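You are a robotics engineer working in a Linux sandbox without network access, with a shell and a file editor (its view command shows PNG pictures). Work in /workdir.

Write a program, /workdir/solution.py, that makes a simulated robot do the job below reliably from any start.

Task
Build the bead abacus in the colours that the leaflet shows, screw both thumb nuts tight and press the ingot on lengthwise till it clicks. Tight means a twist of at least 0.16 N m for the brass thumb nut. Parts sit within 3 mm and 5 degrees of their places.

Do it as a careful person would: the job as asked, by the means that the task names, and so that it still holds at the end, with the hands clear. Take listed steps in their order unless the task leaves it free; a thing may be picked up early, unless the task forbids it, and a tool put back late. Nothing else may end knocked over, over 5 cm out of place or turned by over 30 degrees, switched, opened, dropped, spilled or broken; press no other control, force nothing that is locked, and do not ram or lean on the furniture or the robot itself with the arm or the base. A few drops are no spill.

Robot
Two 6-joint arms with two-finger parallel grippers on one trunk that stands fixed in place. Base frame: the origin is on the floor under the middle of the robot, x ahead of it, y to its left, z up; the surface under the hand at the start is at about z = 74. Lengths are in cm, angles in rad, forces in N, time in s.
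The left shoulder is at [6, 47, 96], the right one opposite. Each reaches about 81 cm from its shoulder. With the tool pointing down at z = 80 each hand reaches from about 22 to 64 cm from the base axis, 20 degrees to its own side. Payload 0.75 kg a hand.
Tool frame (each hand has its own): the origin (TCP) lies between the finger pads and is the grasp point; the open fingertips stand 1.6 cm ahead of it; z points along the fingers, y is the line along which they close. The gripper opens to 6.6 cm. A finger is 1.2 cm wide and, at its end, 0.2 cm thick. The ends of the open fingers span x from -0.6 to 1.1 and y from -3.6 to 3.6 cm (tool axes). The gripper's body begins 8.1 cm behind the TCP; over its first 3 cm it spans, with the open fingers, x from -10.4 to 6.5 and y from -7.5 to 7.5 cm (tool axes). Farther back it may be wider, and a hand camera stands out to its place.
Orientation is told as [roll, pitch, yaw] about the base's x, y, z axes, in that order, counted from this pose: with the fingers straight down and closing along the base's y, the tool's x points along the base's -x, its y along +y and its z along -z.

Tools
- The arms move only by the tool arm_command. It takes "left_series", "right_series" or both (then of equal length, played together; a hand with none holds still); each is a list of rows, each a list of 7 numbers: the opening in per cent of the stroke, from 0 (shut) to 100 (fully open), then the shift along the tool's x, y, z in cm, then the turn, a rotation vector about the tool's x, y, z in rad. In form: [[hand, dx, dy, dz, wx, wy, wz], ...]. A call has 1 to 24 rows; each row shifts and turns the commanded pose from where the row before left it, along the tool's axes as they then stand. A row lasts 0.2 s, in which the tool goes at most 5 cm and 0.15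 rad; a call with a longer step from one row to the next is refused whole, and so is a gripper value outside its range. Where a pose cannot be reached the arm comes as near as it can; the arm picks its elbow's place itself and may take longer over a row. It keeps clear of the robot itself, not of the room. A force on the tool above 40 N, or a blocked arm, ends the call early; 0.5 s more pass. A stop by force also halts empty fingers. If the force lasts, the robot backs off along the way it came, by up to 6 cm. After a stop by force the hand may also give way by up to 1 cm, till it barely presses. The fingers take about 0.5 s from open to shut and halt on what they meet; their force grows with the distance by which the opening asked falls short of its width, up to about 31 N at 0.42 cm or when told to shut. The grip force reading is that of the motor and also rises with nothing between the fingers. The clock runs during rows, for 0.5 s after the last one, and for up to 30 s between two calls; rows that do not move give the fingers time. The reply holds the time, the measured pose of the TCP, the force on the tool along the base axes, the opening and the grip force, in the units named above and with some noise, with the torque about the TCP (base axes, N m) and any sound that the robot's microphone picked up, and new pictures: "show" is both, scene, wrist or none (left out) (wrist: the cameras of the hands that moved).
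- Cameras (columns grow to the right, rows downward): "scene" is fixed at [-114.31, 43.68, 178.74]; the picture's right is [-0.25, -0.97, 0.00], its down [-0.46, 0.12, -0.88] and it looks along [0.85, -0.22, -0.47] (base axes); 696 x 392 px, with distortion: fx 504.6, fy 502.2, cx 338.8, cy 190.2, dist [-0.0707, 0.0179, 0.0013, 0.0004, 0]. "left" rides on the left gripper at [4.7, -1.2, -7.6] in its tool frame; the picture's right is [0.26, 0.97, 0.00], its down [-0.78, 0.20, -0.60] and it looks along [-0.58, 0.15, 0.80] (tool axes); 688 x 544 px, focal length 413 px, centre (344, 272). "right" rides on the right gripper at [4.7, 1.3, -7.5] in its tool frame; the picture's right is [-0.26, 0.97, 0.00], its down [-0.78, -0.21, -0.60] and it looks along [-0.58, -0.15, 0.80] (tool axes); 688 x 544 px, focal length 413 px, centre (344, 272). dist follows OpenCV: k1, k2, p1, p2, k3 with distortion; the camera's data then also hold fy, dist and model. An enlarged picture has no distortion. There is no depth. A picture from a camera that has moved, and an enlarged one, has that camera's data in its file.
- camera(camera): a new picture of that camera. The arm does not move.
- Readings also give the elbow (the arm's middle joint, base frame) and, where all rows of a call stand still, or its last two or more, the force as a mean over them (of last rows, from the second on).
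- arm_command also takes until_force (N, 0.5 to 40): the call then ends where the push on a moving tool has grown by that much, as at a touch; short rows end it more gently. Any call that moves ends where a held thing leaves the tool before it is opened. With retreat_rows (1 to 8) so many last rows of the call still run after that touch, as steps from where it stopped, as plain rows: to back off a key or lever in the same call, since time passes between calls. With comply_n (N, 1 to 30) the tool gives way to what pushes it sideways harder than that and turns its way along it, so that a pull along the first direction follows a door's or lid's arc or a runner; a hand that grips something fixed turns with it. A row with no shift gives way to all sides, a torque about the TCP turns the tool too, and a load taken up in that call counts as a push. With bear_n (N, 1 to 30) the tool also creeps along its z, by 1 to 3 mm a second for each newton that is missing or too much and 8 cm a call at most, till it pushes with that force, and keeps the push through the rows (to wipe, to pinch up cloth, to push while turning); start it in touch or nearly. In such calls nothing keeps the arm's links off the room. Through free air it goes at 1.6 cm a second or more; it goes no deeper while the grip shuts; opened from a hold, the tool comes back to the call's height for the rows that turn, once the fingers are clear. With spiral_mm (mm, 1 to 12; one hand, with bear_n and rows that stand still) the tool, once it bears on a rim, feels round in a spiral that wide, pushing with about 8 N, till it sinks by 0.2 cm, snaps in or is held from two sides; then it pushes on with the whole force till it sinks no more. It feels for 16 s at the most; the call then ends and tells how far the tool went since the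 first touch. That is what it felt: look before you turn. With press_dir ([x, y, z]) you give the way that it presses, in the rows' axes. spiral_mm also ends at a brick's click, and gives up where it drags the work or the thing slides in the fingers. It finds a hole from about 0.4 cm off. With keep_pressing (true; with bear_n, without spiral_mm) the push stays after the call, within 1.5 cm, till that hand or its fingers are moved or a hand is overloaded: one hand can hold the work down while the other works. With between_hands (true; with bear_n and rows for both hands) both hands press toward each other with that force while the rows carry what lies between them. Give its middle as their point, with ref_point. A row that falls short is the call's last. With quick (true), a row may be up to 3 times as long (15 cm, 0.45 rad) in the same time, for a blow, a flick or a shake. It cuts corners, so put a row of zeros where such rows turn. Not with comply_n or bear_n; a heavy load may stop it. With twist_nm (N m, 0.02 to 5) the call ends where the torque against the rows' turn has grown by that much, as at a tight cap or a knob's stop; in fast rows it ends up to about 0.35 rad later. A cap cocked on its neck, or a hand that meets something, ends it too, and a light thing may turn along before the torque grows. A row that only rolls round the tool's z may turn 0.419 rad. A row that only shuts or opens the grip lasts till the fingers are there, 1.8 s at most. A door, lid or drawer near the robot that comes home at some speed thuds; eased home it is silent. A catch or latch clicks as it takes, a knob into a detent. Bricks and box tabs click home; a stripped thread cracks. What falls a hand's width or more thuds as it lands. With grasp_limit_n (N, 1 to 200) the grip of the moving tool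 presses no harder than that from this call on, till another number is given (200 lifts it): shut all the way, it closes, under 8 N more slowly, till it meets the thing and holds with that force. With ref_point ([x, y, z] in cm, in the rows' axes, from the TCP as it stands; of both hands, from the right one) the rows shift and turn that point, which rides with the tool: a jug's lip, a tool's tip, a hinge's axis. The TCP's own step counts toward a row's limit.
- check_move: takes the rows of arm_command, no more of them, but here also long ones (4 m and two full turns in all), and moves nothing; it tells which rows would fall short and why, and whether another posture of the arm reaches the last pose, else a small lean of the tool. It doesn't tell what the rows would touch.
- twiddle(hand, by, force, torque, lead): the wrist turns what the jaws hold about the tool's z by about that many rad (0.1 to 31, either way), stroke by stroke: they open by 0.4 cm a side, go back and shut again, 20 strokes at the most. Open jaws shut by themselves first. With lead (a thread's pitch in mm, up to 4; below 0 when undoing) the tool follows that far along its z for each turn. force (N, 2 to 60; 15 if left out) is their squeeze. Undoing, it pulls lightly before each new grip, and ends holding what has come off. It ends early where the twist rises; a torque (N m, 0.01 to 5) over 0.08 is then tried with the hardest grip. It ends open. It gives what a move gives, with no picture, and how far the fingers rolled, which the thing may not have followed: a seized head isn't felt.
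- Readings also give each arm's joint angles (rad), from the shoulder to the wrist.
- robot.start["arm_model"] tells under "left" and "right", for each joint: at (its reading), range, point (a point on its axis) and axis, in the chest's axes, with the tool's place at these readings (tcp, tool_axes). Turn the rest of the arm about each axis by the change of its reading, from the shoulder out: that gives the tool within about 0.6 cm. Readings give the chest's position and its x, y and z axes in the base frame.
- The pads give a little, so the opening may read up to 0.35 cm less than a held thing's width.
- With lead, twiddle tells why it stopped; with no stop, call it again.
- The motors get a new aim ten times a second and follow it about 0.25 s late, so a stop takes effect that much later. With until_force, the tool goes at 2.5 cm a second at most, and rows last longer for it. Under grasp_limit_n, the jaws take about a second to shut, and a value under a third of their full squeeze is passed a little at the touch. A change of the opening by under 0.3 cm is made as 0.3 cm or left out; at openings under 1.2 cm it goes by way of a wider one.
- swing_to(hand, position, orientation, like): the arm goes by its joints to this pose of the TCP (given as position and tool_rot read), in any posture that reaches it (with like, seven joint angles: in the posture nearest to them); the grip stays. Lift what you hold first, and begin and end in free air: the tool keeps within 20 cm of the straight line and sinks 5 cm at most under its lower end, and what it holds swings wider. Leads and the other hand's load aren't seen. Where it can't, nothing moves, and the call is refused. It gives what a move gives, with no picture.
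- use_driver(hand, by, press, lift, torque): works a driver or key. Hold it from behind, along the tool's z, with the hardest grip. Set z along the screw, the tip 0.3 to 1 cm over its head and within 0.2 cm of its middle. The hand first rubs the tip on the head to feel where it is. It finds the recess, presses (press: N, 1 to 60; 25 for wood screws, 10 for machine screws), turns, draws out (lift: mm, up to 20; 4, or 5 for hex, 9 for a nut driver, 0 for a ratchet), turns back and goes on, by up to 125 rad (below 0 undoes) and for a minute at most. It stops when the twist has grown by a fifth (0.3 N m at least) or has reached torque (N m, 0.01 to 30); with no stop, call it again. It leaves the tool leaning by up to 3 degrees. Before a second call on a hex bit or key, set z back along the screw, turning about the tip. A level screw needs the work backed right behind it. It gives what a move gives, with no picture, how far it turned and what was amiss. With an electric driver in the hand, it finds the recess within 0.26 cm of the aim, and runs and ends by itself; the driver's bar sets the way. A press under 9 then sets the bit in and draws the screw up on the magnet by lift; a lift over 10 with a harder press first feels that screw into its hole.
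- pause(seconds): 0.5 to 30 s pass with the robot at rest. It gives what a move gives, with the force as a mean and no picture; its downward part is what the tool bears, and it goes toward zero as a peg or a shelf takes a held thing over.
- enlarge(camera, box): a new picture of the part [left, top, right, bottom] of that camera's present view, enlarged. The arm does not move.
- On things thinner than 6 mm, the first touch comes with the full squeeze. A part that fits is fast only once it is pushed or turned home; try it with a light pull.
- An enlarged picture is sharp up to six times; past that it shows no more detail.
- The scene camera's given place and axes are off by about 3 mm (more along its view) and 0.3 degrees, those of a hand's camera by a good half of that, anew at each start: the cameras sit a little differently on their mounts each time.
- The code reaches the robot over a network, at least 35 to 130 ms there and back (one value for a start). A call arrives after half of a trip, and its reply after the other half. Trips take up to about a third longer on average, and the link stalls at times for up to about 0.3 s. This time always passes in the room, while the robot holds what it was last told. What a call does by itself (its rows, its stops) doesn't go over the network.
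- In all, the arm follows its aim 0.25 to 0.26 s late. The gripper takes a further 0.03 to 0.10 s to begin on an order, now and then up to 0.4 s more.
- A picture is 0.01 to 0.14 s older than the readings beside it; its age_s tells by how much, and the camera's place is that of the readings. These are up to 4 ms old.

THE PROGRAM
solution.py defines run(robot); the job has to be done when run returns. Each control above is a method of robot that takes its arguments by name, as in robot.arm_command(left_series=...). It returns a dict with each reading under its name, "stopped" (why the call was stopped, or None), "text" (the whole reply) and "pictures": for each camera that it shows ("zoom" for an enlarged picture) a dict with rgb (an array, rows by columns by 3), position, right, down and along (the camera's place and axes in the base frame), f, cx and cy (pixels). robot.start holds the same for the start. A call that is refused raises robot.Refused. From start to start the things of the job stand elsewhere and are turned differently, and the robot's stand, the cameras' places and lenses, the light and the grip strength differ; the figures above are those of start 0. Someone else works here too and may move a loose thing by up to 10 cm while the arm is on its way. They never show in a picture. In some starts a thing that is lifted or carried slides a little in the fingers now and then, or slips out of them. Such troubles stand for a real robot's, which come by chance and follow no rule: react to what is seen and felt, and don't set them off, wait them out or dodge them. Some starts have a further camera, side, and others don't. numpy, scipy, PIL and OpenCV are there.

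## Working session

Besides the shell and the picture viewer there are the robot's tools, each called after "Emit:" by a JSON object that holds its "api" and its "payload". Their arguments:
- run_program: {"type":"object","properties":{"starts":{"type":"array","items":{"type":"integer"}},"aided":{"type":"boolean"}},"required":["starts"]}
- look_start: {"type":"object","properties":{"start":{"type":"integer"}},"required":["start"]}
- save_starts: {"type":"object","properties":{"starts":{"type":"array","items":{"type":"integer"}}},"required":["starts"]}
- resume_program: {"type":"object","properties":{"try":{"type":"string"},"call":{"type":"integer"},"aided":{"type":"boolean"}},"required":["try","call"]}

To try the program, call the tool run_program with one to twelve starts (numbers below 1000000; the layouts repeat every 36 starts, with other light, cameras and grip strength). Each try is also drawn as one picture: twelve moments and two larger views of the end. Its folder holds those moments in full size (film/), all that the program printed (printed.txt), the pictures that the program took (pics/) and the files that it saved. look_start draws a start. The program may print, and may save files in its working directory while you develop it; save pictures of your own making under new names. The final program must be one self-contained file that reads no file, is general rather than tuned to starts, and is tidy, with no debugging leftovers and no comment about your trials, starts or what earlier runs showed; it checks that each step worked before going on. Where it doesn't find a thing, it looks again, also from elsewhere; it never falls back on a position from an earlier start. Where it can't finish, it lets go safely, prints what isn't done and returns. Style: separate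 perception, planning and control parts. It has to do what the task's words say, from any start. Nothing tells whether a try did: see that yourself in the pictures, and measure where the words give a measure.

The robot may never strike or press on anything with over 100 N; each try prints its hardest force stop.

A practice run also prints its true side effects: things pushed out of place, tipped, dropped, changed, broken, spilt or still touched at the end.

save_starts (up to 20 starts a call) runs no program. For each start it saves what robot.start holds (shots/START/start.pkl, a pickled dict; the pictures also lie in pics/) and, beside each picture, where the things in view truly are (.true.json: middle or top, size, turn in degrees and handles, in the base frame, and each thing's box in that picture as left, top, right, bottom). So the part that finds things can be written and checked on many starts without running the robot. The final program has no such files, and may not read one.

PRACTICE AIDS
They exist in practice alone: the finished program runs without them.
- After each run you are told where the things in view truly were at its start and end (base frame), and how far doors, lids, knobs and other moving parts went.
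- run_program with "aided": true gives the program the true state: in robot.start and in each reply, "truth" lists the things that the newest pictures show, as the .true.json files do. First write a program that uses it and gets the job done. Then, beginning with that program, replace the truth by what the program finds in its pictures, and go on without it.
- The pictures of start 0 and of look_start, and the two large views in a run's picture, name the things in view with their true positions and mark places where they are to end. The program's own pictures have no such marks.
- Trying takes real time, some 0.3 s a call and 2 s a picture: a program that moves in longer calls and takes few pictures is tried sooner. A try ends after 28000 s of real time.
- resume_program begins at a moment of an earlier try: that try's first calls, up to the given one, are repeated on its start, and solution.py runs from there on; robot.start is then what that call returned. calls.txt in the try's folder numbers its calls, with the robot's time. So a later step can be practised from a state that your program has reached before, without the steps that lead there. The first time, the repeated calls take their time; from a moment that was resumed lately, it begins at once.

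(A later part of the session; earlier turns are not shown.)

View /workdir/tmp/end_042.png

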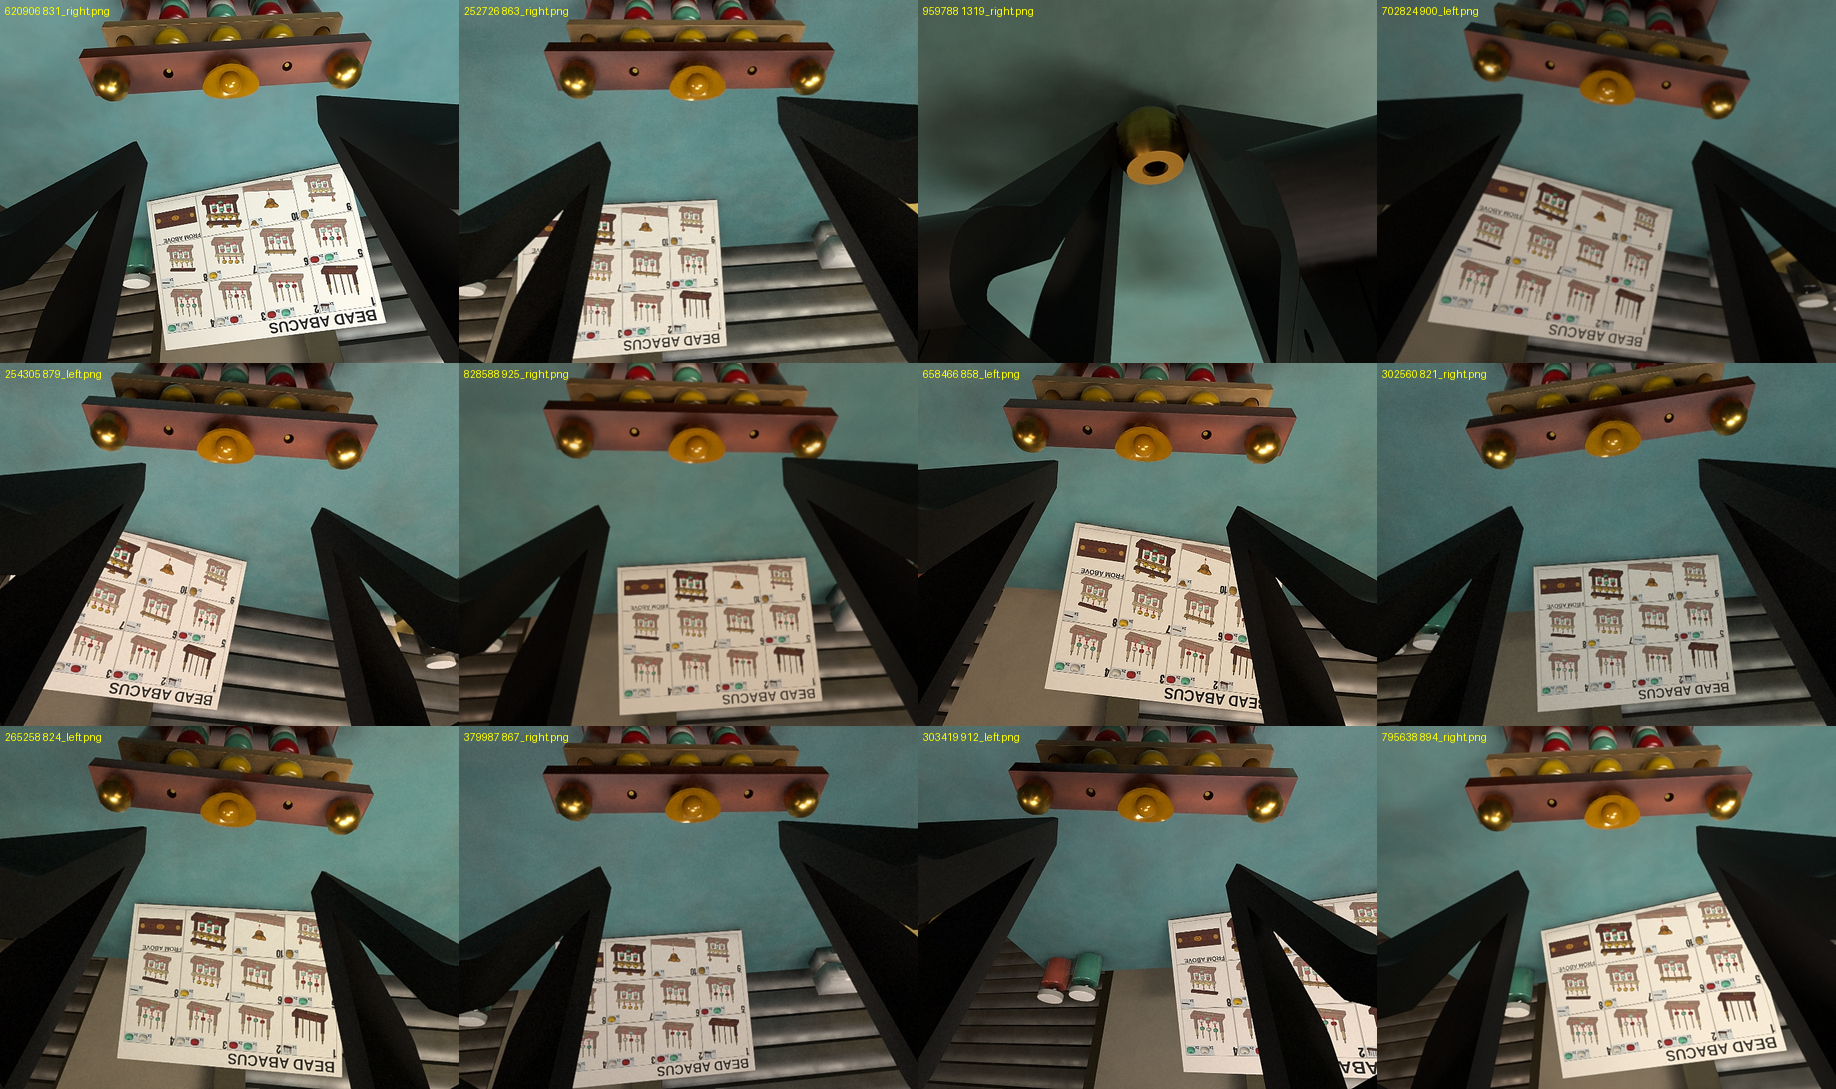

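View /workdir/tmp/m.png

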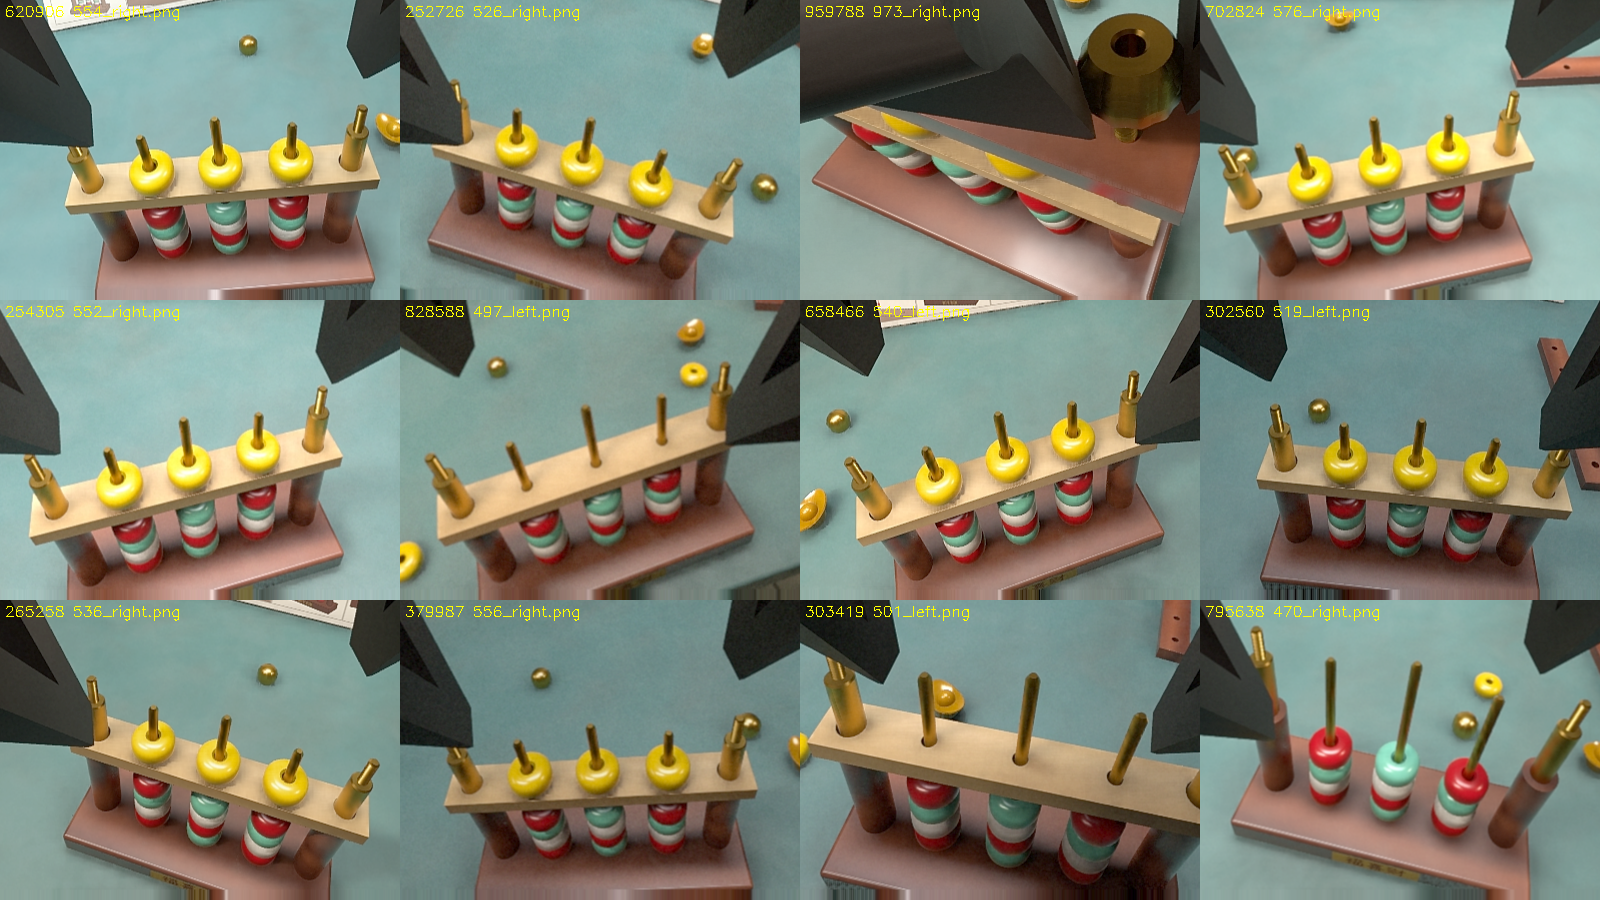

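View /workdir/runs/042_start959788/film.png

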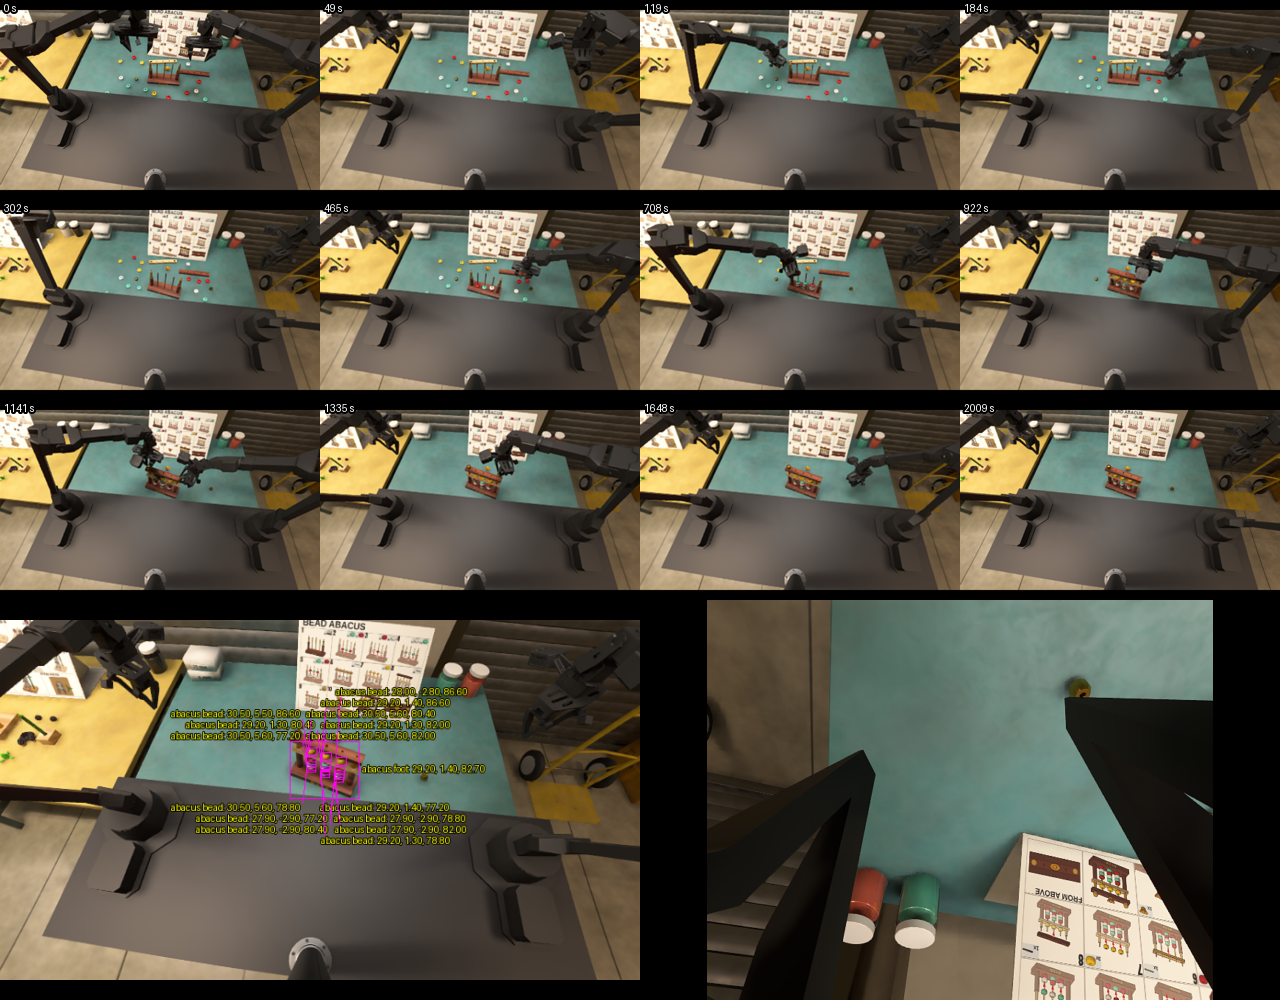

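```bash
cd /workdir && wc -l runs/042_start959788/calls.txt && grep -n -i -E "left the|slip|thud|sound|twiddle|click" runs/042_start959788/calls.txt | cut -c1-220 | tail -60; head -3 runs/042_start959788/calls.txt | cut -c1-400
```

```text
1265 runs/042_start959788/calls.txt
1 1.9 s swing_to
2 3.6 s swing_to
3 6.4 s arm_command
```

```bash
cd /workdir && wc -l src/*.py && cat src/i_hand.py
```

```text
    19 src/a_head.py
   128 src/b_geometry.py
   125 src/c_shapes.py
   178 src/d_view.py
   179 src/e_finding.py
   163 src/f_scene.py
   117 src/f_seen_close.py
   535 src/g_planning.py
   243 src/h_arm.py
   369 src/i_hand.py
   204 src/j_job.py
  2260 total
# ---------------------------------------------------------------- control: handling the parts

TIGHT = 0.16            # N m, the least twist on a nut
PITCH = 0.1             # of the studs' thread
THREAD = 0.6            # how far a nut goes down its stud till it meets the rail
SNAP_FORCE = 28.0       # N, the hardest push on the ingot


class Hand:
    """What one arm does with the parts. Every action checks its outcome or raises a Setback."""

    def __init__(self, arm, scene, rings=()):
        self.arm, self.scene = arm, scene
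        self.rings = rings          # the room that the other arm takes, if it isn't parked
        self.held = None            # the part in the fingers, with its pose in the tool frame

    def travel(self, tool):
        arm, scene = self.arm, self.scene
        balls = hand_balls(arm.sign, max(arm.opening, arm.width))
        if self.held:
            balls = np.vstack([balls, part_balls(self.held.kind, self.held.pose)])
        heavy = self.held is not None and self.held.kind == "foot"
        room = Room(scene, without=scene.foot if heavy else None, rings=self.rings)
        way = room.route(arm.model, arm.q, arm.joints_for(tool), balls)
        if way is None:
            raise Setback(f"the {arm.side} arm has no clear way")
        arm.follow(way, speed=0.35 if heavy else 0.8 if self.held else 1.0)

    def park(self):
        self.arm.opening = FULL_OPENING
        self.travel(station(self.arm, *PARKED))

    def rise(self, height, speed=0.3):
        self.arm.move(shifted(self.arm.pose, UP * height), speed)

    def settle(self, tool, point, heights):
        """Brings a point of the tool near its place, within the given heights above it."""
        for _ in range(4):
            self.arm.move(tool, speed=0.25)
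            miss = apply(self.arm.pose, point) - apply(tool, point)
            if norm(miss[:2]) < 0.45 and heights[0] < miss[2] < heights[1]:
                return
            if miss[2] > 0.8:
                break
        if norm(miss) > 0.7:
            raise Setback(f"the {self.arm.side} hand doesn't get to where it should")

    def close_on(self, kind):
        self.arm.grip(0.0)
        if abs(self.arm.width - grip_width(kind)) > 0.35:
            raise Setback(f"the fingers didn't close on the {kind}")

    def let_go(self, room=0.8):
        self.arm.relax()
        self.arm.grip(min(self.arm.width + room, FULL_OPENING))
        self.held = None

    # picking up and setting down

    def perform(self, task):
        """Carries out a task; if it fails with the part in hand, puts that back first."""
        unladen, origin = self.arm.bias, None
        try:
            origin = self.pick(task.part, task.tool)
            self.arm.move(lifted(origin), speed=0.2)
            if task.slot:
                self.fit(task.slot)
            else:
                self.set_down(task.drop, unladen)
                task.part.pose = task.goal
                self.scene.parts += [task.part] * (task.part is not self.scene.foot)
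        except Lost:
            raise
        except Setback:
            if origin is None:
                self.scene.misses.append(task.tool)
            elif self.held and self.arm.width > 0.3:
                self.rise(2.0)
                self.set_down(origin, unladen)
            raise

    def refasten(self, task):
        """Grips a part that already stands on its pin, and fastens it."""
        self.pick(task.part, task.tool)
        self.finish(task.slot, self.scene.foot.pose, standing=task.part.pose)

    def look_at(self, part):
        """A part's exact pose, or None. The look also shows how high the hand truly is."""
        arm, scene = self.arm, self.scene
        if part is scene.foot:
            return locate_foot(arm.view(), scene, part.pose)
        shot = arm.snapshot()
        if (excess := excess_height(arm.view_of(*shot, arm.lift), scene, part)) is not None:
            arm.level(excess)
        return locate_part(arm.view_of(*shot, arm.lift), scene, part)

    def pick(self, part, tool):
        """Grips a part that a close look has confirmed; returns the tool's pose."""
        arm, scene = self.arm, self.scene
        held = inv(tool) @ part.pose
        arm.opening, arm.sounds = opening_for(part.kind), ""
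        self.travel(backed_off(tool, LOOK_BACK))
        if (found := self.look_at(part)) is None:
            raise Setback(f"the {part.kind} part isn't where it was")
        tool = upright(*found[:3, 3], yaw_of(found)) @ inv(held)
        arm.move(backed_off(tool, 2.2))
        self.settle(tool, (0, 0, 1), heights=(-0.4, 0.15))
        arm.aim(tool, (0, 0, 1), tolerance=(0.15, 0.03))
        self.close_on(part.kind)
        if part.kind in BARS:               # one that lies askew swings into line with the fingers
            grip = pose(apply(arm.pose, (0, 0, 1)))
            found = grip @ upright(0, 0, 0, wrap(yaw_of(tool) - yaw_of(found), np.pi)) @ inv(grip) @ found
        held = inv(arm.pose) @ found
        held[1, 3] = 0.0
        self.held = Part(part.kind, held)
        if part is not scene.foot:
            with suppress(Setback):         # the grip's width has confirmed it already
                self.measure_hold(arm.view())
        scene.parts = [other for other in scene.parts if other is not part]
        return arm.pose

    def set_down(self, tool, unladen):
        """The last bit goes by the command that suits an empty hand, so the table takes the load."""
        arm = self.arm
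        self.travel(lifted(tool))
        arm.move(shifted(tool, 1.3 * UP), speed=0.2)
        if self.held.kind == "foot":
            arm.bias = unladen
        arm.move(tool, speed=0.1, free=False)
        if arm.width < 0.3:
            raise Setback(f"the {self.held.kind} part was lost on the way")
        self.let_go(room=1.5)
        arm.move(backed_off(arm.pose, LOOK_BACK), speed=0.3)

    # putting parts on the pins

    def measure_hold(self, view):
        held = locate_held(view, self.arm.pose, self.held)
        if held is None:
            raise Setback(f"the {self.held.kind} part doesn't show between the fingers")
        self.held.pose = held

    def measure_foot(self, view, expected, reach):
        """The foot's pose in this view, past the held part."""
        held = (SHAPES[self.held.kind], self.arm.pose @ self.held.pose)
        foot = locate_foot(view, self.scene, expected, [held], reach)
        if foot is not None:
            self.scene.place_foot(foot)
        return foot

    def height_in(self, foot):
        """How high the held part's underside is in the foot."""
        return (inv(foot) @ self.arm.pose @ self.held.pose)[2, 3]

    def fit(self, slot):
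        arm, scene, tried = self.arm, self.scene, []
        for _ in range(4):
            (tool,), (cost,) = fittings(arm, slot, self.held.pose[None], Room(scene))
            sighting = plan_sighting(arm, scene, slot, tool, self.held.pose, tried)
            if cost == np.inf or sighting is None:
                break
            tried.append(sighting)
            self.travel(sighting)
            view = arm.view()
            self.measure_hold(view)
            foot = self.measure_foot(view, scene.foot.pose, reach=2)
            if foot is None and len(tried) > 1:
                raise Setback("the foot isn't where it was")
            if foot is not None and (foot := self.thread(slot, foot)) is not None:
                return self.finish(slot, foot)
            scene.misses.append(tool)
        raise Setback(f"the {slot.kind} part doesn't go on its pin")

    def thread(self, slot, foot):
        """Lowers the held part over its pin's tip. Returns the foot's pose, or None after a miss."""
        arm, tip = self.arm, tip_of(slot)

        def goal(height):
            return over_pin(slot, foot, height, arm.pose, self.held.pose)

        arm.move(goal(max(tip + 1.5, 18.3)))
        self.settle(goal(tip + 0.65), self.held.pose[:3, 3], heights=(-0.35, 0.5))
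        view = arm.view()
        self.measure_hold(view)
        closer = self.measure_foot(view, foot, reach=0) if slot.kind in ROUND else None
        foot = foot if closer is None else closer
        point = self.held.pose[:3, 3]
        arm.aim(goal(tip), point, tolerance=(0.08, 0.1 if slot.kind in ROUND else 0.012), sinking=True)
        depth, enough = {"nut": (0.6, None), "ingot": (0.8, 0.35)}.get(slot.kind, (1.0, 0.45))
        short = arm.sink(self.height_in(foot) - tip + depth, point)
        if slot.kind == "nut":
            threaded = self.start_nut(foot, touching=short > 0.2)
        else:
            self.measure_hold(arm.view())
            threaded = self.height_in(foot) < tip - enough
        if not threaded:
            self.rise(2.0)
        return foot if threaded else None

    def finish(self, slot, foot, standing=None):
        """Takes a threaded part home, fastens it if it is one to be fastened, and withdraws.

        `standing` is the pose of a part that was found on its pin, rather than just put there.
        """
        arm = self.arm
        if slot.kind == "nut":
            self.held = None
            gap = THREAD if standing is None else standing[2, 3] - self.scene.table - RAIL_TOP
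            with Hand(arm.partner, self.scene, swept_rings(arm.model, arm.q)).steadying():
                self.screw((self.scene.table + foot[2, 3]) / 2 + RAIL_TOP, gap, counted=standing is None)
        elif slot.kind == "ingot":
            self.snap(foot)
        elif slot.kind in BARS:
            self.slide_down(slot, foot)
        else:
            arm.sink(max(self.height_in(foot) - release_height(slot), 0.0))
        self.let_go()
        self.scene.mounted.append(slot)
        self.withdraw()

    def withdraw(self):
        """Straight up, till the fingertips are above the abacus."""
        height = self.scene.table + RAIL_TOP + 5.5 - self.arm.pose[2, 3]
        for _ in range(steps := int(np.ceil(height / 5))):
            self.rise(height / steps)

    def slide_down(self, slot, foot):
        seat, point = release_height(slot), self.held.pose[:3, 3]
        for _ in range(12):
            if self.height_in(foot) < seat + 0.25:
                return
            goal = over_pin(slot, foot, max(self.height_in(foot) - 1.2, seat), self.arm.pose, self.held.pose)
            self.arm.move(goal, speed=0.1, free=False)
            self.arm.aim(goal, point, tolerance=(0.15, 0.015))
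        self.rise(tip_of(slot) - self.height_in(foot))
        raise Setback(f"the {slot.kind} sticks on the way down")

    def snap(self, foot):
        """Sets the threaded ingot lengthwise, and presses harder and harder till it clicks."""
        arm = self.arm
        held, self.held = self.held.pose, None
        if abs(skew := wrap(yaw_of(inv(foot) @ arm.pose @ held), np.pi)) > 0.02:
            arm.roll(skew, per_row=0.1)
        fresh_grip = backed_off(arm.pose, grasps("ingot", (0,))[0][0, 2, 3] - held[2, 3])
        for _ in range(3):
            over = arm.pose[:2, 3]
            for _ in range(12):
                arm.press(3.5, over)
                if "snap" in arm.sounds or "click" in arm.sounds:
                    print("The ingot has clicked.")
                    return
                if arm.push > SNAP_FORCE:
                    break
            self.let_go()                   # the fingers may have slid down on to the rail
            self.settle(fresh_grip, (0, 0, 1), heights=(-0.15, 0.15))
            arm.aim(fresh_grip, (0, 0, 1), tolerance=(0.1, 0.03))
            self.close_on("ingot")
        raise Setback("the ingot doesn't click")

    # screwing

    def start_nut(self, foot, touching):
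        """Gives the nut a first turn, and tries with a light pull whether its thread has caught."""
        arm = self.arm
        nut, self.held = self.held, None
        if not touching:
            arm.sink(0.5)
        arm.roll(0.7, per_row=0.15)
        seat = arm.pose[2, 3]
        arm.sink(-0.7)
        before, height = arm.view(), arm.pose[2, 3]
        in_hand = (SHAPES["nut"], arm.pose @ nut.pose)

        def takes_abacus_along(rise):
            for pull in (1.0, 1.2, 1.4, 1.6, 1.8):
                if arm.pose[2, 3] < height + rise:
                    arm.sink(-pull)
            return not stayed_put(before, arm.view(), self.scene.shape_of(self.scene.foot), foot, in_hand)

        caught = takes_abacus_along(0.7) or takes_abacus_along(1.5)
        for _ in range(2):
            if caught and arm.pose[2, 3] > seat + 0.15:
                arm.sink(arm.pose[2, 3] - seat + 0.3)
        self.held = nut
        return caught

    def release_nut(self):
        with suppress(Lost):
            self.arm.relax()
        self.arm.grip(opening_for("nut"))

    def take_nut(self, place, height, grip):
        """Winds the open hand back and grips the nut on its stud, at the tool's point `grip`.

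        Two looks from opposite sides cancel the camera's errors.
        """
        arm, aside = self.arm, []

        def over_nut(point):
            return pose([*place, height + 1.05], tool_axes(yaw_of(arm.pose) + np.pi)) @ inv(pose(point))

        self.release_nut()
        arm.aim(over_nut((0, 0, 1)), (0, 0, 1), tolerance=(0.45, 0.2))
        for roll in (STROKE[0] + np.pi, STROKE[0]):
            arm.roll(roll - arm.rolled, per_row=0.38)
            if (seen := locate_nut(arm.view(), upright(*place, height))) is not None:
                aside.append(seen[:2, 3] - apply(arm.pose, (0, 0, 1))[:2])
        if not aside:
            raise Setback("the nut doesn't show on its stud")
        place = apply(arm.pose, (0, 0, 1))[:2] + np.mean(aside, 0)
        tool = over_nut(grip)
        if lean_of(arm.pose) > 0.03 or abs(arm.pose[2, 3] - tool[2, 3]) > 0.15:
            self.settle(tool, grip, heights=(-0.15, 0.15))
        arm.aim(tool, grip, tolerance=(0.08, 0.2))
        self.close_on("nut")

    @contextmanager
    def steadying(self):
        """Holds the rail's free end, so that the abacus can't turn along with the other hand."""
        arm = self.arm
        tool, cost = steadying(arm, Room(self.scene, rings=self.rings))
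        if cost == np.inf:
            raise Setback("the other hand can't get at the abacus")
        arm.opening = opening_for("rail") + 0.8
        self.travel(backed_off(tool, LOOK_BACK))
        if (foot := self.look_at(self.scene.foot)) is not None:
            grip = inv(self.scene.foot.pose) @ tool
            self.scene.place_foot(foot)
            tool = self.scene.foot.pose @ grip
        try:
            arm.move(backed_off(tool, 2.2))
            self.settle(tool, (0, 0, 1), heights=(-0.3, 0.25))
            arm.aim(tool, (0, 0, 1), tolerance=(0.2, 0.04))
            self.close_on("rail")
            arm.relax()
            yield
        finally:
            arm.grip(opening_for("rail") + 0.8)
            arm.move(backed_off(tool, LOOK_BACK), speed=0.3)
            self.park()

    def screw(self, rail_top, gap, counted):
        """Turns the gripped nut down, stroke by stroke, till it is tight.

        It stands `gap` above the rail. If that is `counted` from the thread's start, the twist
        need not be watched before the last bit.
        """
        arm, margin, resisted, first_gap = self.arm, 0.05, False, gap
        place = apply(arm.pose, (0, 0, 1))[:2]
        for stroke in range(20):
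            free_turn = counted * (2 * np.pi * gap / PITCH - 0.9)
            watched = free_turn < 0.3
            grip = (PAD_MIDDLE * watched, 0, 1)
            if stroke or watched:
                self.take_nut(place, rail_top + max(gap, 0.0), grip)
            place, start, resisted_before, resisted = apply(arm.pose, grip)[:2], arm.rolled, resisted, False
            with suppress(Lost):
                if watched:
                    resisted = arm.twist_up(TIGHT + margin, grip)
                else:
                    arm.roll(min(free_turn, STROKE[1] - start), per_row=0.25)
            gap -= PITCH * (arm.rolled - start) / (2 * np.pi)
            if resisted and (resisted_before or counted and gap < 0):
                turns = (first_gap - gap) / PITCH
                print(f"A nut is tight at {TIGHT + margin:.3f} N m after {turns:.2f} turns.")
                return self.release_nut()
            if gap < -PITCH / 4 and not resisted:
                margin = max(0.7 * margin, 0.015)       # the fingers slip short of that twist
        raise Setback("the nut doesn't come tight")
```

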